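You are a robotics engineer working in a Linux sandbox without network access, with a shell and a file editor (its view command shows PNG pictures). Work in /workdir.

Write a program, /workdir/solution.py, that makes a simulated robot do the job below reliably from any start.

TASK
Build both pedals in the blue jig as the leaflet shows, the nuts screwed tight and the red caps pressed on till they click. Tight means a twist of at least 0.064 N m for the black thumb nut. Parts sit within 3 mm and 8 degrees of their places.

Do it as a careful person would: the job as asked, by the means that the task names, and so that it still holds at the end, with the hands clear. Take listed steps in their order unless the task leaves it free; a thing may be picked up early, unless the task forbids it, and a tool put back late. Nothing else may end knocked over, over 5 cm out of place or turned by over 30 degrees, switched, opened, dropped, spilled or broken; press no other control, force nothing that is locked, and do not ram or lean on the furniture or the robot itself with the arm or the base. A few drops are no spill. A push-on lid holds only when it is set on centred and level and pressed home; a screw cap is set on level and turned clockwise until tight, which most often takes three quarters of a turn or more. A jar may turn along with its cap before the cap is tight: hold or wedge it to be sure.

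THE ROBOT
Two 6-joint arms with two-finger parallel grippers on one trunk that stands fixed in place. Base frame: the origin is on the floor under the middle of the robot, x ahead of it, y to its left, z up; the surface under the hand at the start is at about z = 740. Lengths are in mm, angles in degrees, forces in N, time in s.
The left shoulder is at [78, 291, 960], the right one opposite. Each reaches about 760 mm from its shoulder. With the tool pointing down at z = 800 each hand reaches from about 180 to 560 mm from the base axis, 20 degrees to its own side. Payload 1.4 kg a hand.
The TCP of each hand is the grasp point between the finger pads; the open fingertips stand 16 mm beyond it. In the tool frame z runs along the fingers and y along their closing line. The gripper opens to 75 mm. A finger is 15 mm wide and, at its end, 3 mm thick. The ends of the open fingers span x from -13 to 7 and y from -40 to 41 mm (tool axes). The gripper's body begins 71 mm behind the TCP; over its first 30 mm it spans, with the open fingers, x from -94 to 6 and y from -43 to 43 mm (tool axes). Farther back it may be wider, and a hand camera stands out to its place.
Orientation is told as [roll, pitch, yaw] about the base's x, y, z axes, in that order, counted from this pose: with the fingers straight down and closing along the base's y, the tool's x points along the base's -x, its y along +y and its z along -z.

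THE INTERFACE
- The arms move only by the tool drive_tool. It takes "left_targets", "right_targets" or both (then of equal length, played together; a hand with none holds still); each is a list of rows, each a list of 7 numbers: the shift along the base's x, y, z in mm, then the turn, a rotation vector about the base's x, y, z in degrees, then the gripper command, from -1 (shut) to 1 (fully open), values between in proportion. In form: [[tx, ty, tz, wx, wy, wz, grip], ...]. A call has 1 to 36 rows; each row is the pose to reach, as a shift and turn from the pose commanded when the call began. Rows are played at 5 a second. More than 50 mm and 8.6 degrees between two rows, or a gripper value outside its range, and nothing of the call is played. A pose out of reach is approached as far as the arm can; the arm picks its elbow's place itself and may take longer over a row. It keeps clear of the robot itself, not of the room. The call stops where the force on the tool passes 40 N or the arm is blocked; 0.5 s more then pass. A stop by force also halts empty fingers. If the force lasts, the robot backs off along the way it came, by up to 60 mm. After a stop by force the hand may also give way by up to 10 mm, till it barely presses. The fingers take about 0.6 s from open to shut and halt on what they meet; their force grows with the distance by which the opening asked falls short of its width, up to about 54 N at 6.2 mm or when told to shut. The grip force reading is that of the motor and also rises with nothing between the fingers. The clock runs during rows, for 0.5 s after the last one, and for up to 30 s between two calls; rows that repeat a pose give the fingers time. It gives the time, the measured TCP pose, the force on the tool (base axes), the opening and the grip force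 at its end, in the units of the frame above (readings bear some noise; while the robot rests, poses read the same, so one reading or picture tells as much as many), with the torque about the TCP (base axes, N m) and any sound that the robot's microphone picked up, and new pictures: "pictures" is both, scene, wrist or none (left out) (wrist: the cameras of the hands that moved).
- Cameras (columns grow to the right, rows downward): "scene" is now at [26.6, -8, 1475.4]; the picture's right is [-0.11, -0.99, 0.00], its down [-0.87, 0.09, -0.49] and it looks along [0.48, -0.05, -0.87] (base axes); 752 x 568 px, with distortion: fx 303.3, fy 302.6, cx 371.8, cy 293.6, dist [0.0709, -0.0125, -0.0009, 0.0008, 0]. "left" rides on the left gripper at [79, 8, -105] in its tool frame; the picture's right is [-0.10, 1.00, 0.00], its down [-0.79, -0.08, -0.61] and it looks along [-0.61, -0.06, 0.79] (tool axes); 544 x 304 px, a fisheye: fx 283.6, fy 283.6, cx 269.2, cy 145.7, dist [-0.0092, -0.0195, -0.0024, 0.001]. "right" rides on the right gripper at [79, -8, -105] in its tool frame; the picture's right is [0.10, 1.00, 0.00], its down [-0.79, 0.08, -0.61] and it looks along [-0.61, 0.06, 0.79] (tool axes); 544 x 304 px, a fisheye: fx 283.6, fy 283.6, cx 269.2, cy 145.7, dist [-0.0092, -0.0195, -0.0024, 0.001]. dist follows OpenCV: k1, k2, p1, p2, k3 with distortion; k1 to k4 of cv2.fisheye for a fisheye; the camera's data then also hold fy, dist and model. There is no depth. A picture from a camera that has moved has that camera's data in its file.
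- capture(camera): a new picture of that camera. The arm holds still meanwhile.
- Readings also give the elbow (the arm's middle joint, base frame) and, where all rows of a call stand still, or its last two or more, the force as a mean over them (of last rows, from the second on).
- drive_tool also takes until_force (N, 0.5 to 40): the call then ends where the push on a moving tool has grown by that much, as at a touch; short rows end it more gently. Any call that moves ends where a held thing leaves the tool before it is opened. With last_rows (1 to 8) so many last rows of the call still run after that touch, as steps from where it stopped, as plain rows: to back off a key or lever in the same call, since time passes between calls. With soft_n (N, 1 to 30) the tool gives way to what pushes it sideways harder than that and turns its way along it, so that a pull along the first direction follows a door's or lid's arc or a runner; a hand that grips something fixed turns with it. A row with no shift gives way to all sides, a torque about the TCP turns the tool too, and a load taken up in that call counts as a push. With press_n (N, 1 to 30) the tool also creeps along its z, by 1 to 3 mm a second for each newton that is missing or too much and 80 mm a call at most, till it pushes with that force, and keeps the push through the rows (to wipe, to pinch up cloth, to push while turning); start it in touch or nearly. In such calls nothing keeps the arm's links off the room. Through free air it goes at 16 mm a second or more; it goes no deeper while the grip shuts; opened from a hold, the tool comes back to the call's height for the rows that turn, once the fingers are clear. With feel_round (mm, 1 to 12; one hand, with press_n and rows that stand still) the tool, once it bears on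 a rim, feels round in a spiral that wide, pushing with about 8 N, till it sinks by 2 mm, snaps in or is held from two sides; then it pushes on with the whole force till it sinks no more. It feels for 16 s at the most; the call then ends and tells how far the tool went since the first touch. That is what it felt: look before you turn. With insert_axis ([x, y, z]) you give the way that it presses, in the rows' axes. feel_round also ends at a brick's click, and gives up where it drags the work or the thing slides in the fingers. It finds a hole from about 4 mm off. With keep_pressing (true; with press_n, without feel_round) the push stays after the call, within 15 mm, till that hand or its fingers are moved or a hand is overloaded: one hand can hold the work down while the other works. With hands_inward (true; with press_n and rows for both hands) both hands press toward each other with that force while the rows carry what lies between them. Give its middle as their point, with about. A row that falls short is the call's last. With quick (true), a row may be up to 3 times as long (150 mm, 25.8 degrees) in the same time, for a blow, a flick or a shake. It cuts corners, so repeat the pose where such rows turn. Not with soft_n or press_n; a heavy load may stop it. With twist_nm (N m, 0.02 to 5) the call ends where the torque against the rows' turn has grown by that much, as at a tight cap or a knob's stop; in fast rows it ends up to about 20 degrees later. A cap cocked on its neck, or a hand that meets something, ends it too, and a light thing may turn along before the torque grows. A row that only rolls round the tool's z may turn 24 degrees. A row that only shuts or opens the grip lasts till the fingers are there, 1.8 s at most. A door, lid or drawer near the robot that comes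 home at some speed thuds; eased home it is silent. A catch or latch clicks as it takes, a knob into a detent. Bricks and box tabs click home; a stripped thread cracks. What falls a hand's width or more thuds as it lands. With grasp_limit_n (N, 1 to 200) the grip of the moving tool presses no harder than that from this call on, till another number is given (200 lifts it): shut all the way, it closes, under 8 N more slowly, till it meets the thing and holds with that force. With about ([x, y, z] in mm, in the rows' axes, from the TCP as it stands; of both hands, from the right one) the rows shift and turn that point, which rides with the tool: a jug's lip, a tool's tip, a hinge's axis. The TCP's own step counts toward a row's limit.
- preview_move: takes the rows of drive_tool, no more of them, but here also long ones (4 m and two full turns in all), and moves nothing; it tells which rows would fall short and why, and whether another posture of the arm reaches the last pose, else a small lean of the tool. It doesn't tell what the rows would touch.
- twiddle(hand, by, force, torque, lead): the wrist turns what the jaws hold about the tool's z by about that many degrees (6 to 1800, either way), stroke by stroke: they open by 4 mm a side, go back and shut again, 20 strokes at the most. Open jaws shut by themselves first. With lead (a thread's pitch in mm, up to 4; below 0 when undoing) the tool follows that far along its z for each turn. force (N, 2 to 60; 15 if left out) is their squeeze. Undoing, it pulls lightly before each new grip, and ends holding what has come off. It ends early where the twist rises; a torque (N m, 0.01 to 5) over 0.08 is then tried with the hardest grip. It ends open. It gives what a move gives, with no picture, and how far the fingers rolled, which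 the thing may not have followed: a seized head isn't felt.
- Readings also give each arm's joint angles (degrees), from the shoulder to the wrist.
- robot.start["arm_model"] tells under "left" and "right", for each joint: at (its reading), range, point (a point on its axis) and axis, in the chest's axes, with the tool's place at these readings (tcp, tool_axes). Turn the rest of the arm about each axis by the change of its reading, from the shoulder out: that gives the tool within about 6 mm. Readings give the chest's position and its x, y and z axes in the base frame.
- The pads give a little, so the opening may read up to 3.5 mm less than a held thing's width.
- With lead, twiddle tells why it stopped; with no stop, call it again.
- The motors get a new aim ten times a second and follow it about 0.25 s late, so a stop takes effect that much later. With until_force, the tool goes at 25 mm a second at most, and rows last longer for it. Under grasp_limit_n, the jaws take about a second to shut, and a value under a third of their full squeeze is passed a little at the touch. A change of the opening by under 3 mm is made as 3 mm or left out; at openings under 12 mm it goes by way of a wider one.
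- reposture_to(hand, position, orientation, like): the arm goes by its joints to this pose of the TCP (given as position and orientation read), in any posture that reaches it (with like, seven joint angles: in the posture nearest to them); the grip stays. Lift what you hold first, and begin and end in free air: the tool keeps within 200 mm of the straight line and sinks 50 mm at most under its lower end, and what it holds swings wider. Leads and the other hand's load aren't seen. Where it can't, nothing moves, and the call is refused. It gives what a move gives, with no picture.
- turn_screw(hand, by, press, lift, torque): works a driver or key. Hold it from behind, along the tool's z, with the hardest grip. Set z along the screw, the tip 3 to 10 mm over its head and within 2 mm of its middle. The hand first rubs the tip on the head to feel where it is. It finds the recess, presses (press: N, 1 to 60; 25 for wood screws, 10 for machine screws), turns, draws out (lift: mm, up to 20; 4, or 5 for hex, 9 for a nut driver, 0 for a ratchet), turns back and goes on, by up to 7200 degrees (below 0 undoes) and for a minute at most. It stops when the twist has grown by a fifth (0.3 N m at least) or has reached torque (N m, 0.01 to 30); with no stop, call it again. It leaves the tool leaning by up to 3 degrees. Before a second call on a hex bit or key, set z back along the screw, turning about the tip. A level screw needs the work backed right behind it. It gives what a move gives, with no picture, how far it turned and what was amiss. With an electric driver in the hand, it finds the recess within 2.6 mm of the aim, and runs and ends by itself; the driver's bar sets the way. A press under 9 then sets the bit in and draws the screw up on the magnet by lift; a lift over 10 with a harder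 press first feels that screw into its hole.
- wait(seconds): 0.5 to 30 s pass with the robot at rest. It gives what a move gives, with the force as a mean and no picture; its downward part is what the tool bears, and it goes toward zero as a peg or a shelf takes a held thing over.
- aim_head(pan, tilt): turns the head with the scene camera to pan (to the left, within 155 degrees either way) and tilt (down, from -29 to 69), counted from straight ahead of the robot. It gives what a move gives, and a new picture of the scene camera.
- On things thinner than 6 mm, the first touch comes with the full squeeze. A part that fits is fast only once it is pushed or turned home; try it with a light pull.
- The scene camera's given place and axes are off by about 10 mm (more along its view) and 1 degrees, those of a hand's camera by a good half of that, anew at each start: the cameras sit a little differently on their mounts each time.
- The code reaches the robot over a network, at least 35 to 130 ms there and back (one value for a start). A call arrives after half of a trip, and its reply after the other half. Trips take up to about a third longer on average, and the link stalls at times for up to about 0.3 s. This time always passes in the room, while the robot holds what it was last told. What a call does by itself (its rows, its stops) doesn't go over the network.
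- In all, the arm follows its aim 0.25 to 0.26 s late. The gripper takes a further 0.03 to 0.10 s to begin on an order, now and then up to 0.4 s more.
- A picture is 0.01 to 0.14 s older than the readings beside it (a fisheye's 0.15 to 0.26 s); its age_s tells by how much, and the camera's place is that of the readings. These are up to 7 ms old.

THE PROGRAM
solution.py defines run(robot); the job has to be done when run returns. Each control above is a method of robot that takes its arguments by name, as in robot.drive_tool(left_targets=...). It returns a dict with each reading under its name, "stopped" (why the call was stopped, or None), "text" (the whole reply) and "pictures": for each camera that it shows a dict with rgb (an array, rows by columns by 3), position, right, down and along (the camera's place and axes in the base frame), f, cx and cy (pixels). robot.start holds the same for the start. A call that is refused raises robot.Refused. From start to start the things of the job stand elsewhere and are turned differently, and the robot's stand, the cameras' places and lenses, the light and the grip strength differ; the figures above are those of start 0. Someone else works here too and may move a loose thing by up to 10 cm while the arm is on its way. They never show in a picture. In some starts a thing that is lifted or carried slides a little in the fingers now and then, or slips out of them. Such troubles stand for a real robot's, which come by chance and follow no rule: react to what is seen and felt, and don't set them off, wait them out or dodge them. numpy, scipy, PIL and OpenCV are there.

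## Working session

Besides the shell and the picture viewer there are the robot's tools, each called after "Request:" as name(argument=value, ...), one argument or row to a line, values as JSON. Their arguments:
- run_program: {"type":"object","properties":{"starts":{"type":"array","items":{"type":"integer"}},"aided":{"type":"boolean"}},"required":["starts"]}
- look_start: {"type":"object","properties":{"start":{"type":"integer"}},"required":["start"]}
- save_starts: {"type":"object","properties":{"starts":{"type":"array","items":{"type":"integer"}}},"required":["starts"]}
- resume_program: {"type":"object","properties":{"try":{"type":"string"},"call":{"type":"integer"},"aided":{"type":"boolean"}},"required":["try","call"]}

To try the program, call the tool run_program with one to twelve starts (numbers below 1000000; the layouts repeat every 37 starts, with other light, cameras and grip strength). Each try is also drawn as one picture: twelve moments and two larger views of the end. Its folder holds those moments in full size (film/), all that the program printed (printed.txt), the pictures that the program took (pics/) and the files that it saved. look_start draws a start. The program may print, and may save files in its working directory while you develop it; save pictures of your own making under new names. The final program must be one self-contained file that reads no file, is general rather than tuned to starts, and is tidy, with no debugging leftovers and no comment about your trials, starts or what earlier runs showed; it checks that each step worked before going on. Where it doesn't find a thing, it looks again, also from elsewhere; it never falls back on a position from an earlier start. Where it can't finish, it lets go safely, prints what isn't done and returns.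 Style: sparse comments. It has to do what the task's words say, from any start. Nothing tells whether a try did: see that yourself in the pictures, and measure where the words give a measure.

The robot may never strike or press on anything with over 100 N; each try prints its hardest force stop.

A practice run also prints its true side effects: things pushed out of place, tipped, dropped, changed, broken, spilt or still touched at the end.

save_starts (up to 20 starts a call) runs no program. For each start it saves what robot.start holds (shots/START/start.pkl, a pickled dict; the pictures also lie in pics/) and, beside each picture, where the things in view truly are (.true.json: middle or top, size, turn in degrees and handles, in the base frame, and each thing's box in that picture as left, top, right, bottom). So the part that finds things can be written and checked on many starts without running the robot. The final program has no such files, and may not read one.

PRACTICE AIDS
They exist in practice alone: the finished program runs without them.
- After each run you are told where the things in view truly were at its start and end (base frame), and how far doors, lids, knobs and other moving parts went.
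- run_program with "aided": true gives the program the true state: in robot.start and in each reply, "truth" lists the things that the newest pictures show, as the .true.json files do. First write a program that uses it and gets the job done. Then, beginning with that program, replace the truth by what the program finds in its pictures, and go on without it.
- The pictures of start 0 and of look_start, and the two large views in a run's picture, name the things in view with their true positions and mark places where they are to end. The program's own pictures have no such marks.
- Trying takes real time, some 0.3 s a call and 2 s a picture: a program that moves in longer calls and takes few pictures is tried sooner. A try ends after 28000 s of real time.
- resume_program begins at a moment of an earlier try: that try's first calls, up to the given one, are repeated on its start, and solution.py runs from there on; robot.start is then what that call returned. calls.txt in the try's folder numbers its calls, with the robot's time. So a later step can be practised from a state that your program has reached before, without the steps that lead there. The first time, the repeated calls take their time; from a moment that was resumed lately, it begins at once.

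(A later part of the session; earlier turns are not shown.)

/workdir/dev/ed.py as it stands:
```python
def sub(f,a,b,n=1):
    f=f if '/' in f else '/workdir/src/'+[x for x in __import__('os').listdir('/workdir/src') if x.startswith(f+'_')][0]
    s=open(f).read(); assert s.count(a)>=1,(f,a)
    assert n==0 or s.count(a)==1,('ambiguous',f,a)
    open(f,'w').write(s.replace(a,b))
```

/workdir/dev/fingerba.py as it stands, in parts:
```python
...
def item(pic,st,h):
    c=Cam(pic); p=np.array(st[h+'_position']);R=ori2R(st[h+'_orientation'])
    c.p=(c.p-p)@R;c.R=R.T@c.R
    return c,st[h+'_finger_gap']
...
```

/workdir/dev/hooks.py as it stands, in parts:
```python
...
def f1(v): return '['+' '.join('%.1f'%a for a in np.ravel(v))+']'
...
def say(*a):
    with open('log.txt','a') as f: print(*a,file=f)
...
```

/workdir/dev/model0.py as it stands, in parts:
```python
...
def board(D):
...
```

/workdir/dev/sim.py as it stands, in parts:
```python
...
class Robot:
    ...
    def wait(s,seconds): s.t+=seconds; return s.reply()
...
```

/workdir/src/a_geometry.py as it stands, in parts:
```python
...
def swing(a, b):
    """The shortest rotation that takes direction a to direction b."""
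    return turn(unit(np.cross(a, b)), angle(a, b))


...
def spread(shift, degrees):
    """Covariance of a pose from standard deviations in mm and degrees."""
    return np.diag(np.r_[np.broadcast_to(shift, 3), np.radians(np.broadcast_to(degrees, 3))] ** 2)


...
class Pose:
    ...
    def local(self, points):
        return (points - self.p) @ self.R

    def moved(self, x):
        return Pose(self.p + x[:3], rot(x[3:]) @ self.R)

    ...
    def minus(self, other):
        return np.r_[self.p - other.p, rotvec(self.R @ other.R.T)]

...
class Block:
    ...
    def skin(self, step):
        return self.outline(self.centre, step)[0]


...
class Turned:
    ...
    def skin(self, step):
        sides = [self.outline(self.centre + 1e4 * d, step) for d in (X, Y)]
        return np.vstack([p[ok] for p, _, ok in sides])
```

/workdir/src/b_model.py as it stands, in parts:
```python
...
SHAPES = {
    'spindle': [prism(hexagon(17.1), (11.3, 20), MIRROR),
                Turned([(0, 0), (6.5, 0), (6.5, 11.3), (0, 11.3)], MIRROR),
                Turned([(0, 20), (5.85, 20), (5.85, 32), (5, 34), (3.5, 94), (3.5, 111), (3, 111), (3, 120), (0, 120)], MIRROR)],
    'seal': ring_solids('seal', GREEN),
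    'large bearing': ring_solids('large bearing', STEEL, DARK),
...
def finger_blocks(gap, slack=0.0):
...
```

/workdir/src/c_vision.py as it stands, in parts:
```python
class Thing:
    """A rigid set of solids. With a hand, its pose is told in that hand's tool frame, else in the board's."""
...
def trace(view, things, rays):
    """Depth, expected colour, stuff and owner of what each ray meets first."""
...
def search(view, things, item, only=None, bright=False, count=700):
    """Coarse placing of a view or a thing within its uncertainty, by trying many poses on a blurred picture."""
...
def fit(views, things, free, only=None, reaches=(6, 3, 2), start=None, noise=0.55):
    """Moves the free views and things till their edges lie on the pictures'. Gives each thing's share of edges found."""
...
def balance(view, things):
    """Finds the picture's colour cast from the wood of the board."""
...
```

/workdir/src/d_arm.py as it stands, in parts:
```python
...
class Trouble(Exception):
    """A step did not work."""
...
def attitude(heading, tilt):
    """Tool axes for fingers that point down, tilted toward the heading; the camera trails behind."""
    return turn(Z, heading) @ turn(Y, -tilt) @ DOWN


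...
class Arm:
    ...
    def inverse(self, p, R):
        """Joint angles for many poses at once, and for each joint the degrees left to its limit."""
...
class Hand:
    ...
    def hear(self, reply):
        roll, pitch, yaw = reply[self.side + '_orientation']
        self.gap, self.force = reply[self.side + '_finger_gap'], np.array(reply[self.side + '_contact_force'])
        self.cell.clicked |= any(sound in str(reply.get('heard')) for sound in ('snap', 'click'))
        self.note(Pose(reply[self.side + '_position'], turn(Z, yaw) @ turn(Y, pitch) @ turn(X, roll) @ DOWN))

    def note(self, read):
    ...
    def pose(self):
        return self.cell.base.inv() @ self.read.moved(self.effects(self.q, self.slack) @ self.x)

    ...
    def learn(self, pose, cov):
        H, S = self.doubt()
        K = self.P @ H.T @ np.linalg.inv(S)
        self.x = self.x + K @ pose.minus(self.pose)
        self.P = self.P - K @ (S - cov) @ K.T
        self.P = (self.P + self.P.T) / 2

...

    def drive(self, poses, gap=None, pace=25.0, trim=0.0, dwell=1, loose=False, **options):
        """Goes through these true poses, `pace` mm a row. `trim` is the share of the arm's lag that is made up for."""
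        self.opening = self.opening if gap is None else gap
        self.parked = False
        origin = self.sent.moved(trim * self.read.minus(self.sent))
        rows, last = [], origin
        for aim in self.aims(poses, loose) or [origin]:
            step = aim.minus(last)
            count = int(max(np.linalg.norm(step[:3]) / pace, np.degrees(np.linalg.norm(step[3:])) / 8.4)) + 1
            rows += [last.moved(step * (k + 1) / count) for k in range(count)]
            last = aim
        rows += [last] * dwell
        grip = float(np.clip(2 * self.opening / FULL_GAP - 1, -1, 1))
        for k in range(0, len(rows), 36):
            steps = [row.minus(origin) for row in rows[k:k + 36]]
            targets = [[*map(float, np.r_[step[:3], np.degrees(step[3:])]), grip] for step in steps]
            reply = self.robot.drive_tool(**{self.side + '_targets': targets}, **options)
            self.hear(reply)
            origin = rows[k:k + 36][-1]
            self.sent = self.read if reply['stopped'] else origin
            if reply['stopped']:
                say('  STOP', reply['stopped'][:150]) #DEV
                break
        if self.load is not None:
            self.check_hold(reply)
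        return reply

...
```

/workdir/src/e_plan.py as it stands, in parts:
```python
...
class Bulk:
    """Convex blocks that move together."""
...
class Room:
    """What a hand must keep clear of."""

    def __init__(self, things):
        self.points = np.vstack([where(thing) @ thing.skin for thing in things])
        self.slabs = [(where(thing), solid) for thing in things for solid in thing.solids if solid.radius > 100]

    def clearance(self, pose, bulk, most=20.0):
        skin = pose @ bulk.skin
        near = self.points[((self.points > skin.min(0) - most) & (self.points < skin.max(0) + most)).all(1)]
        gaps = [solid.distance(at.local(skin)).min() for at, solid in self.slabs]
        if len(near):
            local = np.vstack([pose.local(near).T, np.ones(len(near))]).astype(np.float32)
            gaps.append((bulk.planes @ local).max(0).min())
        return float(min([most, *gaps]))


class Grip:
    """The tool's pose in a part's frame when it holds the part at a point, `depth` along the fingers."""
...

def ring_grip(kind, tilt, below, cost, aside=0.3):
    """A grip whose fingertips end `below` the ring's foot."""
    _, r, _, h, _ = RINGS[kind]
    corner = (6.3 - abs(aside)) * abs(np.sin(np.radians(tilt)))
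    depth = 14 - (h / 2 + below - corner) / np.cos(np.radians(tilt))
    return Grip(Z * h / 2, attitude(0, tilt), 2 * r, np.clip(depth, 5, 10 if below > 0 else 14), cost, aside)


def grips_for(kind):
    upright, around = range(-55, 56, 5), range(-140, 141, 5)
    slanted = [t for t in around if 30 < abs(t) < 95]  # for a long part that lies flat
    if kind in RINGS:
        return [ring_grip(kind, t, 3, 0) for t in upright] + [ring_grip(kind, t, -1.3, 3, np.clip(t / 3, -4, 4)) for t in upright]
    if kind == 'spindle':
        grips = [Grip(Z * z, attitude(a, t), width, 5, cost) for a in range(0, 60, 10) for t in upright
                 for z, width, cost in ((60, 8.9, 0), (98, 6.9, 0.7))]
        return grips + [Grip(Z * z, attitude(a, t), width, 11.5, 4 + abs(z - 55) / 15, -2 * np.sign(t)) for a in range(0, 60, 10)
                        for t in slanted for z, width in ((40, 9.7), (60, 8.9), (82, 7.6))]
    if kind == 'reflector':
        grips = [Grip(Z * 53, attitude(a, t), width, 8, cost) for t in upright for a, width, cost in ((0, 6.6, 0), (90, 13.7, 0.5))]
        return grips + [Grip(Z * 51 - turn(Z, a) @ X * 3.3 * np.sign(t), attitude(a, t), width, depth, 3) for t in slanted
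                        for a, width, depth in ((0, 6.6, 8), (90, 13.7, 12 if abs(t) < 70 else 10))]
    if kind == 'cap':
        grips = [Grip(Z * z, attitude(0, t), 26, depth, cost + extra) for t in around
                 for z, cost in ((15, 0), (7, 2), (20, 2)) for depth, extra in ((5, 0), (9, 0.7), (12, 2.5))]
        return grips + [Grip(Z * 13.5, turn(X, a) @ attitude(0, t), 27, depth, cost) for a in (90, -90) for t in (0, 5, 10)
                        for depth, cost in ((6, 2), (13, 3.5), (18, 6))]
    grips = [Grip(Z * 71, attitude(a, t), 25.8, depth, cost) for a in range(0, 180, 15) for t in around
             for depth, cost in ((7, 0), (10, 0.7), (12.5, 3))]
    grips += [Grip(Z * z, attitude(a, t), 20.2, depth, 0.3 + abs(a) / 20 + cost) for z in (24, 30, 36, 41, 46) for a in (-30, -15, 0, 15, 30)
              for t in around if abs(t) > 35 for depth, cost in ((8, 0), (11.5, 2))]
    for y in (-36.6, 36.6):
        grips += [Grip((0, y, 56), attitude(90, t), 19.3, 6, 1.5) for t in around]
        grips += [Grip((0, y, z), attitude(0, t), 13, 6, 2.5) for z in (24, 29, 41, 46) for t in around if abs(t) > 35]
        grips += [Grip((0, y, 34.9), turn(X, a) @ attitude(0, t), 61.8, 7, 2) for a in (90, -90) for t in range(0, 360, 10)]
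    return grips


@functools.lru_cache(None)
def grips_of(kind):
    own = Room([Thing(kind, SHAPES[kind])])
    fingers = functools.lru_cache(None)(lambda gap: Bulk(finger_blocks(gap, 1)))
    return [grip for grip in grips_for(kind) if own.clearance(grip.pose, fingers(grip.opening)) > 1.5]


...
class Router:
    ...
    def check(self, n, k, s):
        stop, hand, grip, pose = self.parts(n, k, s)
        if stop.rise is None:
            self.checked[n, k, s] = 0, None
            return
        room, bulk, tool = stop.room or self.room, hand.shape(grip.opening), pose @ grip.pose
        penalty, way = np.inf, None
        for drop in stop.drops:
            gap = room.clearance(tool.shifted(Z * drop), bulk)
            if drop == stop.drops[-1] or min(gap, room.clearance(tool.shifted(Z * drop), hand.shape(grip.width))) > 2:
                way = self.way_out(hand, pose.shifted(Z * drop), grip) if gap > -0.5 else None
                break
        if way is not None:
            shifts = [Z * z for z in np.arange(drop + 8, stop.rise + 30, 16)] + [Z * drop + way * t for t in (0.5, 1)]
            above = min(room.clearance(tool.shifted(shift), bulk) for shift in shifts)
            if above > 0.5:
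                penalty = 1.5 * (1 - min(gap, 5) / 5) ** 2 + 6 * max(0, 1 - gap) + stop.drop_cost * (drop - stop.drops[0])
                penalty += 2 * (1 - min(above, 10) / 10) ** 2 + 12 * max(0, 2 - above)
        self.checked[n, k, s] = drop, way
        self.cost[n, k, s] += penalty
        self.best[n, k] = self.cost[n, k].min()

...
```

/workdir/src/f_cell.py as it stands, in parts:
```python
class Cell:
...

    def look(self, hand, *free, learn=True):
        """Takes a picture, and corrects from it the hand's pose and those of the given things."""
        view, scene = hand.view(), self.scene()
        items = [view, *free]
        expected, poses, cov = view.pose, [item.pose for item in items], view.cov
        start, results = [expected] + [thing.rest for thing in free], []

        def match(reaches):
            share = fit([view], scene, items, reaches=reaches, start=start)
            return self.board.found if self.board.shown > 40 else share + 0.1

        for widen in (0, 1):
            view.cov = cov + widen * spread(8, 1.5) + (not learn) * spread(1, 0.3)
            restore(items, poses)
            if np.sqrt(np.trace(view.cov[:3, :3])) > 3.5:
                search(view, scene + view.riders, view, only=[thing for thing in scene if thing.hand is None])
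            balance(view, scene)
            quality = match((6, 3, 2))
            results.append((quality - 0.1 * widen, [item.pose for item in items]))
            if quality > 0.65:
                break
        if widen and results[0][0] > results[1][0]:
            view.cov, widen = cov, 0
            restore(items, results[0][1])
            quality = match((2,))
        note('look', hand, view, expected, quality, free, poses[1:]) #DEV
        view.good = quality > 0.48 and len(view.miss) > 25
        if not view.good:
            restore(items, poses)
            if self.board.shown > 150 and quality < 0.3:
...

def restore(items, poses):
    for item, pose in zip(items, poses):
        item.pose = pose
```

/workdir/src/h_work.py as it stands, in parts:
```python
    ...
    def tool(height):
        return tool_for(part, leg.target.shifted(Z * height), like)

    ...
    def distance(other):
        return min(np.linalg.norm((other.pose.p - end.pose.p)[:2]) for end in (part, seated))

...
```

```bash
cd /workdir; export OMP_NUM_THREADS=1; cat > e1.py <<'E'
exec(open('/workdir/dev/ed.py').read())
sub('d','''    def drive(self, poses, gap=None,''','''    def eased(self, poses):
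        """Rows from the first pose through the others, set closer near each halt so that the soft arm does not swing."""
        q = self.arm.inverse(np.array([pose.p for pose in poses]), np.array([pose.R for pose in poses]))[0]
        steps = np.degrees(np.abs(np.diff(q[:, :3], axis=0)).max(1))
        way = np.r_[0, steps.cumsum()]
        halts, shares, rows = way[np.r_[True, steps[1:] < 1e-6, True]], np.linspace(0, 1, 21), []
        for a, b, done, step in zip(poses, poses[1:], way, steps):
            left = np.abs(done + step * (shares[1:, None] - 0.025) - halts).min(1)
            time = np.r_[0, np.maximum(1, step / (0.6 + 1.8 * np.sqrt(left))).cumsum() / 20]
            rows += [a.moved(b.minus(a) * share) for share in np.interp(np.linspace(0, time[-1], round(time[-1]) + 1)[1:], time, shares)]
        return rows

    def drive(self, poses, gap=None,''')
sub('d','''        for k in range(0, len(rows), 36):
            steps = [row.minus(origin) for row in rows[k:k + 36]]
            targets''','''        while rows:
            count = next(n for n in range(min(len(rows), 36), 0, -1) if len(self.eased([origin, *rows[:n]])) <= 36)
            steps = [row.minus(origin) for row in self.eased([origin, *rows[:count]])]
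            targets''')
sub('d','''            origin = rows[k:k + 36][-1]
''','''            origin, rows = rows[count - 1], rows[count:]
''')
s=open('/workdir/src/f_cell.py').read()
a=s.index('    def look(self'); b=s.index('def restore')
s=s[:a]+'''    def match(self, hand, free, touching):
        """Takes a picture, and moves the view and the given things till they agree with it."""
        view, scene = hand.view(), self.scene()
        items = [view, *free]
        expected, poses, cov = view.pose, [item.pose for item in items], view.cov
        start, results = [expected] + [thing.rest for thing in free], []

        def quality(reaches):
            share = fit([view], scene, items, reaches=reaches, start=start)
            return self.board.found if self.board.shown > 40 else share + 0.1

        for view.widened in (0, 1):
            view.cov = cov + view.widened * spread(8, 1.5) + touching * spread(1, 0.3)
            restore(items, poses)
            if np.sqrt(np.trace(view.cov[:3, :3])) > 3.5:
                search(view, scene + view.riders, view, only=[thing for thing in scene if thing.hand is None])
            balance(view, scene)
            view.quality = quality((6, 3, 2))
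            results.append((view.quality - 0.1 * view.widened, [item.pose for item in items]))
            if view.quality > 0.65:
                break
        if view.widened and results[0][0] > results[1][0]:
            view.cov, view.widened = cov, 0
            restore(items, results[0][1])
            view.quality = quality((2,))
        note('look', hand, view, expected, view.quality, free, poses[1:]) #DEV
        view.good = view.quality > 0.48 and len(view.miss) > 25
        if not view.good:
            restore(items, poses)
        return view

    def look(self, hand, *free, learn=True):
        """Corrects the hand's pose and those of the given things from a picture; after a surprise, from a second one."""
        poses = [thing.pose for thing in free]
        for last in (False, True):
            view = self.match(hand, free, not learn)
            unseen = [thing for thing in free if thing.done and thing.shown > 60 and thing.found < 0.3]
            restore(unseen, [thing.rest for thing in unseen])
            if last or not learn or view.good and not unseen and np.linalg.norm(view.pose.p - hand.pose.p) < 4:
                break
            restore(free, poses)
            hand.hear(self.robot.wait(seconds=1))
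            say('    again') #DEV
        if view.quality < 0.3 and self.board.shown > 150:
            self.adrift = True
            raise Trouble('the board is not where it was')
        if view.good and learn:
            hand.P[19:22, 19:22] += view.widened * 25 * np.eye(3)
            hand.learn(view.pose, view.fitted + spread(0.2, 0.06) / 2)
            for part in self.scene()[1:]:
                if part.shown > 25 and part.hand is None and not part.done:
                    part.misses = part.misses + 1 if part.found < 0.1 else 0
                    if part.misses: say('    missing?', part.kind, f1(part.pose.p), part.shown, '%.2f' % part.found, part.misses) #DEV
        return view


'''+s[b:]
s=s.replace("for view.widened in (0, 1):\n            view.cov = cov + view.widened *","for widen in (0, 1):\n            view.cov, view.widened = cov + widen *").replace("touching * spread(1, 0.3)\n","touching * spread(1, 0.3), widen\n").replace("0.1 * view.widened, [","0.1 * widen, [").replace("if view.widened and results","if widen and results")
open('/workdir/src/f_cell.py','w').write(s)
sub('e','''    def clearance(self, pose, bulk, most=20.0):''','''    def hides(self, point, eye):
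        """Whether the board or the jig stands in the line of sight."""
        line = eye + np.outer(np.linspace(0, 0.8, 12), point - eye)
        return any(solid.distance(at.local(line)).min() < 0 for at, solid in self.slabs)

    def clearance(self, pose, bulk, most=20.0):''')
sub('e','''12 * max(0, 2 - above)
''','''12 * max(0, 2 - above) + 4 * room.hides(tool.p + Z * drop, tool @ hand.mount.p + Z * drop)
''')
E
python3 e1.py; sed -n 58,85p src/f_cell.py
for d in runs/02[57]_start*; do echo $d; grep -A14 '^pick body' $d/log.txt | awk '/^pick body/{printf "%s %s %s %s |",$6,$7,$8,$9; s=0} /shut/{s=1; printf " %s",$3} s==1&&/^  #/{match($0,/body [0-9]+ [0-9.]+ d\[[^]]*\]\[[^]]*\]/); print " "substr($0,RSTART+5,RLENGTH-5); s=2} /raised/&&s<2{print " FAIL"; s=2}'; done
```

```text
            reply = hand.drive([goal], trim=0.7)
        if reply['stopped'] or np.linalg.norm(hand.pose.p - goal.p) > 15:
            raise Trouble('the %s hand did not get through: %s' % (hand.side, reply['stopped']))

    def match(self, hand, free, touching):
        """Takes a picture, and moves the view and the given things till they agree with it."""
        view, scene = hand.view(), self.scene()
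        items = [view, *free]
        expected, poses, cov = view.pose, [item.pose for item in items], view.cov
        start, results = [expected] + [thing.rest for thing in free], []

        def quality(reaches):
            share = fit([view], scene, items, reaches=reaches, start=start)
            return self.board.found if self.board.shown > 40 else share + 0.1

        for widen in (0, 1):
            view.cov, view.widened = cov + widen * spread(8, 1.5) + touching * spread(1, 0.3), widen
            restore(items, poses)
            if np.sqrt(np.trace(view.cov[:3, :3])) > 3.5:
                search(view, scene + view.riders, view, only=[thing for thing in scene if thing.hand is None])
            balance(view, scene)
            view.quality = quality((6, 3, 2))
            results.append((view.quality - 0.1 * widen, [item.pose for item in items]))
            if view.quality > 0.65:
                break
        if widen and results[0][0] > results[1][0]:
            view.cov, view.widened = cov, 0
            restore(items, results[0][1])
runs/025_start39
l(0,46)(-60,45) g[0.0 36.0] d0 | 19.5 336 0.47 d[-0.2 0.4 -0.0][0.4 -0.1 0.3]
r(120,40)(135,-50) g[0.0 71.0] d0 | 25.7 199 0.57 d[-0.1 -0.7 -0.6][-0.1 0.0 0.9]
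l(-60,35)(0,35) g[0.0 71.0] d0 | 0.0 FAIL
l(-52,50)(-120,-40) g[0.0 36.0] d0 | 19.1 236 0.68 d[1.2 0.0 0.7][0.4 0.8 -0.3]
l(15,35)(-45,35) g[0.0 71.0] d0 | 25.4 395 0.63 d[-0.5 1.7 -0.2][-3.6 1.5 -2.6]
l(-65,45)(-45,45) g[0.0 71.0] d0 | 25.4 336 0.61 d[-0.6 0.6 0.0][-1.5 0.8 -0.8]
runs/025_start40
l(-2,40)(-60,40) g[0.0 36.0] d0 | 19.4 319 0.43 d[0.6 0.4 -0.1][0.4 -0.3 -0.0]
r(117,50)(120,-40) g[0.0 71.0] d0 | 25.5 181 0.58 d[2.0 1.1 1.7][-1.1 1.8 -0.2]
r(-15,45)(45,45) g[0.0 71.0] d0 | 25.5 309 0.61 d[-0.3 -0.8 -0.1][2.0 0.8 1.1]
r(29,35)(45,35) g[0.0 71.0] d0 | 25.5 375 0.64 d[1.4 -0.1 -1.3][-0.0 0.4 -0.2]
runs/025_start44
l(-54,20)(-45,20) g[0.0 71.0] d0 | 25.4 364 0.56 d[0.3 1.9 -0.4][-2.9 2.9 -3.1]
r(-91,17)(120,0) g[0.0 71.0] d0 | 25.4 517 0.37 d[-3.3 -1.2 0.1][-0.6 -0.3 -0.8]
l(-61,45)(60,-45) g[0.0 36.0] d0 | 19.1 307 0.54 d[-0.3 -0.2 0.1][0.3 -0.1 -0.1]
r(62,15)(0,15) g[0.0 71.0] d0 | 25.4 441 0.67 d[-0.1 0.0 -0.4][0.0 0.1 0.1]
runs/025_start45
l(-57,45)(60,-40) g[-36.6 34.9] d0 | 61.7 160 0.59 d[-0.2 0.3 -0.4][-0.7 -0.3 -0.5]
r(-30,35)(150,-55) g[0.0 71.0] d0 | 25.5 234 0.51 d[0.5 -1.7 0.1][0.7 0.6 1.1]
r(-32,23)(120,-10) g[0.0 71.0] d0 | 25.3 307 0.53 d[0.3 -0.1 0.1][0.0 -0.0 -0.0]
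r(75,35)(45,35) g[0.0 71.0] d0 | 25.5 409 0.65 d[-0.0 -0.7 -0.1][2.6 1.5 2.7]
r(-62,25)(45,25) g[0.0 71.0] d0 | 25.5 FAIL
r(74,25)(0,25) g[0.0 71.0] d0 | 25.3 451 0.70 d[-0.2 -0.5 -0.3][0.4 0.3 -0.2]
runs/025_start48
runs/025_start62
l(1,42)(-60,50) g[0.0 71.0] d0 | 25.4 258 0.60 d[-0.4 0.8 -0.3][-0.3 -0.0 0.5]
r(5,45)(60,45) g[0.0 36.0] d0 | 19.5 354 0.42 d[0.4 -0.1 -0.7][3.0 0.6 -4.3]
l(-120,50)(-150,-40) g[-36.6 24.0] d0 | 13.3 234 0.70 d[2.4 0.2 1.2][-0.5 2.0 0.5]
r(69,45)(45,45) g[0.0 71.0] d0 | 25.7 331 0.61 d[-0.2 -0.3 0.0][3.5 0.8 3.3]
runs/025_start70
l(-23,40)(-45,40) g[0.0 71.0] d0 | 25.2 356 0.63 d[-0.0 0.3 0.1][-0.5 0.3 -0.4]
r(44,45)(120,50) g[36.6 46.0] d0 | 13.3 229 0.45 d[-0.7 -0.3 -0.0][0.1 -0.2 -0.6]
l(-60,45)(-150,-45) g[0.0 36.0] d0 | 19.1 382 0.54 d[-0.2 -0.0 -0.2][-0.1 -0.2 0.1]
r(75,35)(45,35) g[0.0 71.0] d0 | 25.5 360 0.59 d[-0.2 -0.7 0.1][2.6 0.4 2.8]
runs/025_start93
l(0,30)(0,30) g[0.0 71.0] d0 | 25.4 451 0.56 d[-1.3 -0.1 0.0][0.1 0.7 -0.1]
r(26,35)(45,35) g[0.0 71.0] d0 | 25.6 353 0.62 d[0.3 -0.9 -0.5][2.8 1.2 2.8]
runs/027_start113
l(0,40)(-120,40) g[0.0 30.0] d0 | 19.4 358 0.38 d[-0.1 0.4 0.1][0.3 -0.1 0.5]
r(60,40)(150,-50) g[0.0 41.0] d0 | 19.4 301 0.52 d[0.1 -0.2 -0.4][0.3 0.0 0.2]
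l(-30,35)(0,35) g[0.0 71.0] d0 | 0.0 FAIL
l(-75,35)(-45,35) g[0.0 71.0] d0 | 25.5 404 0.22 d[0.3 -0.2 -0.2][-2.6 0.3 -4.1]
l(-43,45)(-60,45) g[0.0 71.0] d0 | 25.5 258 0.63 d[-1.0 -0.4 0.3][0.2 -0.8 -0.1]
l(-65,45)(-45,45) g[0.0 71.0] d0 | 25.5 336 0.66 d[-1.3 0.6 0.9][-1.5 0.4 -0.8]
runs/027_start114
l(-2,40)(-60,40) g[0.0 36.0] d0 | 19.4 329 0.43 d[0.7 0.2 -0.3][0.1 -0.8 -0.1]
r(119,35)(120,-55) g[0.0 71.0] d0 | 25.5 232 0.61 d[-0.0 -0.2 0.7][0.1 0.3 -0.1]
r(-15,45)(45,45) g[0.0 71.0] d0 | 25.5 319 0.54 d[-0.5 -1.0 0.1][2.5 0.3 1.5]
r(28,35)(45,35) g[0.0 71.0] d0 | 25.5 329 0.62 d[0.7 -0.3 -0.3][0.0 0.2 -0.2]
runs/027_start119
l(-57,45)(90,-40) g[-36.6 34.9] d0 | 61.7 160 0.58 d[-0.5 0.8 -0.3][-1.2 -0.4 -1.0]
l(1,35)(90,-55) g[0.0 71.0] d0 | 25.4 210 0.53 d[0.2 0.0 -0.6][0.1 -0.2 0.0]
r(45,35)(45,35) g[0.0 71.0] d0 | 25.4 397 0.59 d[-0.4 0.3 -0.2][0.0 0.2 0.5]
r(-62,25)(45,25) g[0.0 71.0] d0 | 25.4 386 0.50 d[0.3 -0.8 -0.4][2.1 0.4 2.8]
runs/027_start122
l(-4,40)(-60,40) g[36.6 29.0] d0 | 13.3 320 0.40 d[-0.2 -0.3 0.2][-0.2 -0.2 0.2]
r(120,50)(120,-40) g[0.0 71.0] d0 | 25.4 180 0.65 d[0.3 -0.3 0.5][0.2 0.4 -0.0]
r(-15,50)(45,50) g[0.0 71.0] d0 | 25.7 291 0.62 d[0.0 -0.3 -0.4][1.8 1.1 1.1]
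r(-45,35)(45,35) g[0.0 71.0] d0 | 25.7 358 0.57 d[-0.3 -0.7 -0.3][3.1 1.0 3.4]
runs/027_start130
l(0,30)(0,30) g[0.0 71.0] d0 | 25.5 455 0.59 d[-1.3 0.3 0.4][-0.3 -0.1 -0.2]
r(26,35)(45,35) g[0.0 71.0] d0 | 25.5 374 0.60 d[-0.7 -0.9 -0.2][2.3 0.8 2.2]
runs/027_start133
l(-58,45)(0,45) g[0.0 71.0] d0 | 25.3 375 0.67 d[-0.8 -0.2 0.0][0.0 0.0 -0.2]
r(45,40)(45,40) g[0.0 71.0] d0 | 25.6 348 0.68 d[-0.4 0.7 -0.4][0.3 0.5 1.2]
runs/027_start136
l(1,42)(-60,50) g[0.0 71.0] d0 | 25.4 219 0.61 d[-0.5 -0.2 0.4][0.0 -0.5 -0.1]
r(4,45)(60,45) g[0.0 30.0] d0 | 19.1 361 0.37 d[-0.4 -0.1 0.7][-0.5 -0.4 -0.4]
l(-120,40)(-150,-50) g[-36.6 41.0] d0 | 13.2 325 0.60 d[-0.6 -0.2 -0.8][1.4 -0.5 -0.6]
r(75,45)(45,45) g[0.0 71.0] d0 | 25.6 345 0.61 d[-0.4 -1.3 -0.4][2.5 1.0 0.9]
runs/027_start144
l(-23,41)(-45,40) g[0.0 71.0] d0 | 25.4 403 0.58 d[-0.6 0.5 0.6][-1.3 -0.4 -0.8]
r(44,45)(120,50) g[36.6 46.0] d0 | 13.2 242 0.47 d[-0.0 0.5 -0.1][0.5 0.1 -0.2]
l(-60,40)(-150,-50) g[0.0 41.0] d0 | 19.0 334 0.55 d[0.2 -0.1 -0.6][-0.0 0.2 0.0]
r(75,35)(45,35) g[0.0 71.0] d0 | 25.4 347 0.57 d[-0.0 -0.1 0.1][1.3 0.7 1.6]
```

```bash
cd /workdir; export OMP_NUM_THREADS=1; cat > t43.py <<'E'
exec(open('/workdir/dev/lib.py').read())
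T=Thing('b',SHAPES['body'][1:]); T.skin=np.vstack([s.skin(1) for s in T.solids]); arms=Room([T])
own=Room([Thing('b',SHAPES['body'])])
F={g:Bulk(finger_blocks(g,1)) for g in (25.8,30,34.8)}
for depth in (7,10,12.5):
  print('depth',depth)
  for a in (0,15,30,45,60,75,90):
    print(a,*['%4.1f%s'%(min(arms.clearance(g.pose,F[k]) for k in F),' ' if own.clearance(g.pose,F[34.8])>1.5 else 'x') for t in (-50,-30,0,15,25,30,35,40,45,50,70,90) for g in [Grip(Z*71,attitude(a,t),25.8,depth,0)]])
E
python3 t43.py
```

```text
depth 7
0 -1.3x  0.5x  0.9x  2.3   2.8   2.8   2.8   2.8   2.9   2.9   1.9   1.9 
15 -1.5x -1.1x  0.9x -0.2x -0.6x -0.7x -0.2x  0.0x -0.3x -0.7x  0.3x  1.8 
30 -1.9x -1.0x  0.9x -0.3x -0.7x -0.7x -0.9x -0.6x -0.8x -0.7x  0.0x -0.9x
45 -3.4x -0.3x  0.9   0.1   0.5   0.8   0.9   0.8   0.8   0.8  -0.0  -1.0x
60 -3.6x  0.9   1.3   2.0   2.4   2.7   2.7   2.7   2.6   2.5   2.0  -1.0x
75 -4.0x  2.7   3.5   3.4   3.7   4.1   4.3   4.4   4.4   4.4   3.8  -1.0x
90  3.7   5.6   6.2   6.2   6.2   6.2   6.2   6.2   6.3   6.3   6.3   3.2 
depth 10
0  0.6x  2.4   3.9   2.4   2.9   2.9   2.9   2.9   2.9   2.9   2.9   1.9 
15  0.5x  1.3   3.9   2.7   1.6   1.1   0.9x  0.7x  0.7x  0.9x  0.7x  1.8 
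30 -1.4x  1.3x  3.9   2.3   1.4   1.1x  1.0x  0.7x  0.7x  0.6x  0.7x -0.9x
45 -2.5x  1.4   3.9   2.2   1.4   1.1   0.9   1.2   1.6   1.8   1.2  -1.0x
60 -2.8x  2.2   3.9   2.1   2.4   2.8   3.1   3.4   3.6   3.7   3.3  -1.0x
75 -2.8x  3.6   3.9   4.0   4.7   5.0   5.2   5.3   5.3   5.2   4.3  -1.0x
90  3.7   6.3   6.2   6.3   6.6   6.9   6.9   6.9   6.9   6.8   6.4   3.2 
depth 12.5
0  2.3   3.3   6.4   4.4   3.1   2.9   2.9   2.9   2.9   2.9   2.9   1.9 
15  2.2   3.5   6.4   4.5   3.8   3.5   2.9   2.2   1.9   1.7   1.8   1.8 
30 -0.7x  3.3   6.4   4.5   3.3   2.8   2.3   2.2   1.9   1.7   1.4  -0.9x
45 -1.0x  3.3   6.4   4.1   3.1   2.8   2.6   2.3   2.1   1.9   2.4  -1.0x
60 -1.1x  3.8   6.4   4.2   3.2   2.8   3.2   3.4   3.6   3.7   3.3  -1.0x
75 -1.1x  4.6   6.4   4.2   4.7   5.0   5.2   5.3   5.3   5.2   4.3  -1.0x
90  3.7   6.3   6.4   6.4   6.6   6.9   6.9   6.9   6.9   6.8   6.4   3.2 
```

```bash
cd /workdir; export OMP_NUM_THREADS=1; sed -n 103,175p src/a_geometry.py; cat > t44.py <<'E'
exec(open('/workdir/dev/lib.py').read())
g=Grip(Z*71,attitude(0,35),25.8,7,0)
for b in finger_blocks(25.8,1)[:1]: print(g.pose@b.corners)
E
python3 t44.py
```

```text
    @property
    def yaw(self):
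        return float(np.degrees(np.arctan2(self.R[1, 0] - self.R[0, 1], self.R[0, 0] + self.R[1, 1])))


class Block:
    """A convex solid, given by its corners."""

    def __init__(self, corners, stuff, seen=True):
        self.corners = np.array(corners, float)
        self.stuff, self.seen = stuff, seen
        hull = ConvexHull(self.corners)
        eq = hull.equations
        self.planes = eq[np.unique(np.round(eq, 4) + 0.0, axis=0, return_index=True)[1]]
        edges = {}
        for i, (face, around) in enumerate(zip(hull.simplices, hull.neighbors)):
            for k, j in enumerate(around):
                if eq[i, :3] @ eq[j, :3] < 0.9999:
                    edges[tuple(sorted(np.delete(face, k)))] = (eq[i], eq[j])
        order = sorted(edges)
        self.ends = self.corners[np.array(order)]
        self.sides = np.array([edges[e] for e in order])
        self.centre = (self.corners.min(0) + self.corners.max(0)) / 2
        self.radius = np.linalg.norm(self.corners - self.centre, axis=1).max()
        self.outlines = {}

    def outline(self, eye, step):
        if step not in self.outlines:
            span = self.ends[:, 1] - self.ends[:, 0]
            count = np.maximum(1, np.linalg.norm(span, axis=1) / step + 0.13).astype(int)
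            edge = np.repeat(np.arange(len(count)), count)
            t = np.concatenate([(np.arange(n) + 0.5) / n for n in count])
            self.outlines[step] = self.ends[edge, 0] + span[edge] * t[:, None], unit(span)[edge], edge
        points, tangents, edge = self.outlines[step]
        return points, tangents, ((self.sides @ np.r_[eye, 1]).max(1) > 0)[edge]

    def cast(self, eye, rays):
        slope = rays @ self.planes[:, :3].T
        slope[np.abs(slope) < 1e-12] = 1e-12
        t = -(self.planes @ np.r_[eye, 1]) / slope
        entry = np.where(slope < 0, t, -np.inf)
        face, near = entry.argmax(1), entry.max(1)
        near[(near > np.where(slope > 0, t, np.inf).min(1)) | (near < 0)] = np.inf
        return near, self.planes[face, :3], np.full(len(rays), self.stuff)

    def distance(self, points):
        out = points @ self.planes[:, :3].T + self.planes[:, 3]
        if len(self.planes) == 6:
            return np.where(out.max(1) > 0, np.linalg.norm(np.maximum(out, 0), axis=1), out.max(1))
        return out.max(1)

    def skin(self, step):
        return self.outline(self.centre, step)[0]


def box(x, y, z, stuff, seen=True):
    return Block([(a, b, c) for a in x for b in y for c in z], stuff, seen)


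def prism(polygon, z, stuff):
    return Block([(a, b, c) for a, b in polygon for c in z], stuff)


def hexagon(flats, x=0.0, y=0.0):
    a = np.radians(np.arange(30, 390, 60))
    return np.c_[np.cos(a), np.sin(a)] * flats / np.sqrt(3) + (x, y)


class Turned:
    """A solid of revolution about z. Its profile runs (r, z[, stuff]) from the bottom outward, up and back in."""

    def __init__(self, profile, stuff, at=(0, 0), seen=True):
        self.at = np.array([at[0], at[1], 0.0])
[[ -0.9   12.9   61.82]
 [ -0.9   15.7   61.82]
 [  8.93  12.75  68.71]
 [  8.93  15.4   68.71]
 [-16.58  12.9   84.05]
 [-16.58  20.45  84.05]
 [ 12.74  13.5  104.58]
 [ 12.74  19.4  104.58]]
```

```bash
cd /workdir; export OMP_NUM_THREADS=1; cat t33.py; cat > t45.py <<'E'
exec(open('/workdir/dev/lib.py').read())
for k in SHAPES:
    t=time.time(); g=grips_of(k); print(k,len(g),'%.1f'%(time.time()-t),np.round(np.mean([x.cost for x in g]),2))
E
python3 t45.py > /tmp/before.txt; cat > e2.py <<'E'
exec(open('/workdir/dev/ed.py').read())
sub('e','''    """What a hand must keep clear of."""

    def __init__(self, things):''','''    """What a hand must keep clear of. Small solids count by their edges alone."""

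    def __init__(self, things, small=100):''')
sub('e','if solid.radius > 100]','if solid.radius > small]')
sub('e','''             for depth, cost in ((7, 0), (10, 0.7), (12.5, 3))]
''','''             for depth, cost in ((7, 0), (10, 0.7), (12.5, 3))]
    wings = Room([Thing(kind, SHAPES[kind][1:])], 0)
    for grip in grips:
        grip.cost += 0.8 * max(0, 3.5 - min(wings.clearance(grip.pose, fingers_at(gap)) for gap in (grip.width, grip.opening)))
''')
sub('e','''    own = Room([Thing(kind, SHAPES[kind])])
    fingers = functools.lru_cache(None)(lambda gap: Bulk(finger_blocks(gap, 1)))
    return [grip for grip in grips_for(kind) if own.clearance(grip.pose, fingers(grip.opening)) > 1.5]''','''    own = Room([Thing(kind, SHAPES[kind])], 0)
    return [grip for grip in grips_for(kind) if own.clearance(grip.pose, fingers_at(grip.opening)) > 1.5]''')
sub('e','''def ring_grip(''','''@functools.lru_cache(None)
def fingers_at(gap):
    return Bulk(finger_blocks(gap, 1))


def ring_grip(''')
E
python3 e2.py; python3 t45.py | paste /tmp/before.txt -
```

```text
exec(open('dev/lib.py').read())
def show(l): return '%s%s%s g%s to%s'%(l.hand.side[0],hd((l.source@l.grip.pose).R),hd((l.target@l.grip.pose).R),f1(l.grip.point[1:]),f1(l.target.p[:2]))
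Hand.calibrate=lambda s,p:0
def cell_for(N):
    c=Cell(Fake(N)); c.settle(Pose(origin(N))); c.adrift=False
    B=[p for p in c.parts if p.kind=='body']; C=[p for p in c.parts if p.kind=='cap']
    for b,(p,yaw,tilt) in zip(B,true_bodies(N)):
        R=turn(Z,yaw+90)@turn(Y,tilt if tilt>20 else 0)
        b.put(Pose(p-R@(0,0,40),R),spread(1,1)); b.trusted=True; b.mid=p
    caps=[x for x in pickle.load(open('dev/caps.pkl','rb')).get(N,[])[:2] if x[0][0]<310]
    for k,b in enumerate(C):
        if k<len(caps):
            p,ax=caps[k]; R=swing(Z,ax) if abs(ax[2])<.5 else np.eye(3); p=np.r_[p[:2],floor_at(p)+13.3]; b.put(Pose(p-R@(0,0,13.5),R),spread(1,1))
        else: b.put(Pose((-90,100*k,-12)),spread(1,1))
        b.trusted=True
    allot(c); return c,B,C
if __name__=='__main__':
  for N in map(int,sys.argv[1:]):
    c,B,C=cell_for(N)
    for b in B:
        if abs(b.pose.axis[2])>.5: continue
        for flip in (0,180):
            b.pose=b.pose.turned(turn(Z,flip),b.mid); t0=time.time()
            legs=route(c,b,c.obstacles(b))
            print(N,f1(b.mid),f1(b.pose.axis),'%.1f'%cost_of(legs),' > '.join(map(show,legs)),'%.0fs'%(time.time()-t0),flush=True)
spindle 708 0.1 3.21	spindle 708 0.2 3.21
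seal 46 0.0 1.5	seal 46 0.0 1.5
large bearing 46 0.0 1.5	large bearing 46 0.0 1.5
body 1609 0.7 1.68	body 1568 6.7 1.97
small bearing 46 0.0 1.5	small bearing 46 0.0 1.5
bush 46 0.0 1.5	bush 46 0.0 1.5
nut 46 0.0 1.5	nut 46 0.0 1.5
cap 531 0.0 2.45	cap 531 0.1 2.45
reflector 94 0.0 1.65	reflector 94 0.0 1.65
```

```bash
cd /workdir; export OMP_NUM_THREADS=1; sed 's/if abs(b.pose.axis\[2\])>.5: continue/pass/; s/for flip in (0,180):/for flip in (0,180)[:1+(abs(b.pose.axis[2])<.5)]:/' t33.py > t46.py; (python3 t46.py 0 1 2 3 4 5 6 7 8 9 10 11 12 13 14 15 16 17 > /tmp/r1.txt 2>&1 &) ; python3 t46.py 18 19 20 21 22 23 24 25 26 27 28 29 30 31 32 33 34 35 36 > /tmp/r2.txt 2>&1; sleep 20; cat /tmp/r1.txt /tmp/r2.txt | sed -E 's/ to\[[-0-9. ]*\]//g; s/\.0//g' | cut -c1-150
```

```text
0 [180 215 44] [0 0 1] 1.2 l(-75, 30)(-75, 30) g[0 71] 7s
0 [48 -182 40] [0 0 1] 0.8 r(66, 25)(75, 25) g[0 71] 0s
1 [204 282 40] [0 0 1] 1.6 l(37, 30)(-60, 30) g[0 71] 0s
1 [-11 -313 40] [0 0 1] 0.6 r(-26, 20)(75, 20) g[0 71] 0s
2 [279 295 2] [1 0 0] 22.7 l(0, 46)(60, 45) g[0 41] > l(-120, 35)(120, -55) g[0 41] > l(60, 40)(-60, 40) g[0 71] 2s
2 [279 295 2] [-1 0 0] 11.4 l(0, 49)(-120, -40) g[0 36] > l(0, 40)(-60, 40) g[0 71] 0s
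2 [-72 -249 28] [0 0 1] 5.3 l(-80, 50)(-60, 50) g[0 71] 0s
3 [264 35 1] [1 -0 0] 26.4 l(-2, 40)(-60, 40) g[36.6 29] > r(120, 40)(150, -50) g[0 71] > l(-90, 35)(-60, 35) g[0 71] 3s
3 [264 35 1] [-1 0 0] 14.2 l(-2, 40)(60, -50) g[0 71] > l(0, 35)(-60, 35) g[0 71] 1s
3 [-68 -42 28] [0 0 1] 1.8 r(44, 30)(60, 30) g[0 71] 0s
4 [180 215 44] [0 0 1] 0.8 l(-75, 25)(-75, 25) g[0 71] 0s
4 [155 -181 41] [0 0 1] 1.2 r(-55, 30)(75, 30) g[0 71] 0s
5 [162 274 40] [0 0 1] 0.7 l(69, 25)(-75, 25) g[0 71] 0s
5 [240 -30 28] [0 0 1] 0.3 r(80, 20)(75, 20) g[0 71] 0s
6 [260 322 1] [-0.8 -0.5 0] 7.6 l(33, 40)(90, -50) g[0 30] > l(15, 20)(-75, 20) g[0 71] 1s
6 [260 322 1] [0.8 0.5 0] 13 l(33, 10)(-150, 10) g[0 41] > l(30, 40)(90, -50) g[0 30] > l(15, 20)(-75, 20) g[0 71] 3s
6 [58 -289 40] [0 0 1] 0.5 r(89, 20)(75, 20) g[0 71] 0s
7 [58 310 40] [0 0 1] 0.3 l(-84, 20)(-75, 20) g[0 71] 0s
7 [-9 -375 12] [-0 -1 0.3] 13.6 r(-91, 11)(120, -5) g[0 30] > l(-60, 40)(60, -50) g[0 41] > r(-15, 25)(105, 25) g[0 71] 3s
7 [-9 -375 12] [0 1 0.3] 6.9 r(-91, 29)(90, -45) g[0 36] > r(-15, 15)(75, 15) g[0 71] 1s
8 [264 228 4] [-0.8 -0.5 -0.1] 10.7 l(32, 45)(-150, -50) g[0 41] > r(90, 40)(60, 40) g[0 71] 0s
8 [264 228 4] [0.8 0.5 -0.1] 20.9 l(32, 40)(-120, 45) g[0 30] > r(60, 45)(120, -45) g[0 36] > r(0, 40)(60, 40) g[0 71] 2s
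8 [116 -340 28] [0 0 1] 1.4 r(-47, 30)(60, 30) g[0 71] 0s
9 [265 190 4] [0.8 -0.6 -0.1] 16.8 l(-38, 35)(-120, 40) g[0 30] > r(60, 40)(150, -50) g[0 41] > l(-90, 30)(-60, 30) g[0 71] 2s
9 [265 190 4] [-0.8 0.6 -0.1] 9.5 l(-38, 45)(-150, -50) g[0 41] > l(-30, 30)(-60, 30) g[0 71] 1s
9 [174 -252 40] [0 0 1] 2.2 r(-16, 35)(60, 35) g[0 71] 0s
10 [142 249 20] [-0.8 0.6 0.2] 10.3 l(-39, 56)(-150, -25) g[0 71] > l(-45, 20)(-75, 20) g[0 71] 1s
10 [142 249 20] [0.8 -0.6 0.2] 13 l(-39, 9)(-150, 0) g[0 36] > l(30, 40)(90, -50) g[0 30] > l(15, 20)(-75, 20) g[0 71] 2s
10 [30 -348 28] [0 0 1] 0.3 r(-11, 20)(75, 20) g[0 71] 0s
11 [281 20 1] [-1 0.1 0] 12.9 l(-4, 40)(-150, -50) g[0 71] > l(-30, 30)(-60, 30) g[0 71] 0s
11 [281 20 1] [1 -0.1 0] 24.9 l(-4, 40)(-60, 40) g[36.6 29] > r(120, 50)(150, -40) g[36.6 29] > l(-90, 30)(-60, 30) g[0 71] 3s
11 [20 -331 28] [0 0 1] 2.2 r(-30, 35)(60, 35) g[0 71] 0s
12 [130 193 40] [0 0 1] 0.8 l(-66, 25)(-75, 25) g[0 71] 0s
12 [243 -161 28] [0 0 1] 1.2 r(61, 30)(75, 30) g[0 71] 0s
13 [46 147 40] [0 0 1] 0.3 l(-73, 20)(-75, 20) g[0 71] 0s
13 [150 -301 40] [0 0 1] 0.4 r(60, 20)(75, 20) g[0 71] 0s
14 [266 273 5] [-0.9 -0.5 -0.1] 8.9 l(31, 46)(90, -50) g[0 30] > l(15, 30)(-75, 30) g[0 71] 1s
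14 [266 273 5] [0.9 0.5 -0.1] 14.2 l(31, 19)(-120, 25) g[0 24] > r(60, 45)(150, -45) g[0 36] > l(-105, 30)(-75, 30) g[0 71] 2s
14 [243 -206 31] [0 0 1] 0.8 r(24, 25)(75, 25) g[0 71] 0s
15 [216 143 14] [0.3 -1 0] 24.1 l(-72, 30)(-120, 30) g[0 30] > r(60, 40)(150, -50) g[0 41] > l(-90, 45)(-60, 45) g[0 71] 2s
18 [189 250 40] [0 0 1] 1.6 l(-39, 30)(-60, 30) g[0 71] 7s
18 [191 -181 40] [0 0 1] 0.6 r(-44, 20)(75, 20) g[0 71] 0s
19 [215 150 40] [0 0 1] 2 l(-60, 35)(-60, 35) g[0 71] 0s
19 [55 -39 40] [0 0 1] 2.2 r(41, 35)(60, 35) g[0 71] 0s
20 [160 231 40] [0 0 1] 1.2 l(17, 30)(-75, 30) g[0 71] 0s
20 [46 -40 40] [0 0 1] 0.8 r(83, 25)(75, 25) g[0 71] 0s
21 [151 203 41] [0 0 1] 1.2 l(12, 30)(-75, 30) g[0 71] 0s
21 [50 -307 40] [0 0 1] 0.8 r(54, 25)(75, 25) g[0 71] 0s
22 [206 274 40] [0 0 1] 7.7 l(47, 50)(-75, 50) g[0 71] 0s
22 [180 -215 44] [0 0 1] 3.9 r(60, 45)(60, 45) g[0 71] 0s
23 [270 89 1] [-0.9 0.3 0] 7.8 r(-20, 40)(90, -50) g[0 41] > r(-15, 20)(75, 20) g[0 71] 1s
23 [270 89 1] [0.9 -0.3 0] 14.4 l(-20, 30)(-120, 30) g[0 30] > r(60, 40)(90, -50) g[0 41] > r(-15, 20)(75, 20) g[0 71] 3s
23 [181 -290 40] [0 0 1] 0.3 r(9, 20)(75, 20) g[0 71] 0s
24 [241 227 31] [0 0 1] 2.2 l(40, 35)(-60, 35) g[0 71] 0s
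24 [187 -257 41] [0 0 1] 3.5 r(75, 35)(45, 35) g[0 71] 0s
25 [238 183 31] [0 0 1] 3.9 l(1, 45)(-60, 45) g[0 71] 0s
25 [270 -167 1] [1 0.1 0] 25.5 r(5, 45)(60, 45) g[0 30] > l(-120, 50)(-150, -40) g[-36.6 29] > r(90, 45)(60, 45) g[0 71] 2s
25 [270 -167 1] [-1 -0.1 0] 15.2 r(5, 50)(150, -40) g[0 36] > r(30, 45)(60, 45) g[0 71] 0s
26 [186 269 40] [0 0 1] 7.1 l(-45, 40)(-15, 40) g[0 71] 0s
26 [-74 -228 28] [0 0 1] 3.9 r(74, 45)(60, 45) g[0 71] 0s
27 [242 212 28] [0 0 1] 1.6 l(-47, 30)(-60, 30) g[0 71] 0s
27 [30 -346 28] [0 0 1] 0.6 r(-19, 20)(75, 20) g[0 71] 0s
28 [204 260 40] [0 0 1] 1.2 l(26, 30)(-75, 30) g[0 71] 0s
28 [159 -186 41] [0 0 1] 0.8 r(-69, 25)(75, 25) g[0 71] 0s
29 [217 250 40] [0 0 1] 2.1 l(-14, 30)(-60, 30) g[0 71] 0s
29 [124 -334 28] [0 0 1] 4.1 r(-10, 40)(75, 40) g[0 71] 0s
30 [150 214 41] [0 0 1] 8.7 l(52, 55)(-75, 55) g[0 71] 0s
30 [195 -170 40] [0 0 1] 3.3 r(-27, 40)(60, 40) g[0 71] 0s
31 [188 310 40] [0 0 1] 5.6 l(-35, 50)(-60, 50) g[0 71] 0s
31 [183 -287 40] [0 0 1] 5.4 r(32, 35)(0, 35) g[0 71] 0s
32 [216 273 40] [0 0 1] 9.5 l(-61, 55)(-30, 55) g[0 71] 0s
32 [167 -254 40] [0 0 1] 3.3 r(-29, 40)(60, 40) g[0 71] 0s
33 [183 262 40] [0 0 1] 4.5 l(-37, 45)(-60, 45) g[0 71] 0s
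33 [263 -164 4] [0.7 0.7 -0.1] 26.5 r(45, 35)(120, 40) g[0 36] > l(-60, 40)(-150, -50) g[0 41] > r(90, 45)(60, 45) g[0 71] 2s
33 [263 -164 4] [-0.7 -0.7 -0.1] 14 r(44, 50)(150, -45) g[0 36] > r(30, 45)(60, 45) g[0 71] 1s
34 [153 286 40] [0 0 1] 3.7 l(-62, 40)(-75, 40) g[0 71] 0s
34 [182 -265 41] [0 0 1] 2.2 r(42, 35)(60, 35) g[0 71] 0s
35 [211 224 40] [0 0 1] 2.7 l(-26, 25)(-15, 25) g[0 71] 0s
35 [147 -204 40] [0 0 1] 3 r(17, 40)(60, 40) g[0 71] 0s
36 [57 90 40] [0 0 1] 2 r(48, 35)(60, 35) g[0 71] 0s
36 [76 -45 40] [0 0 1] 1.3 r(53, 30)(60, 30) g[0 71] 0s
```

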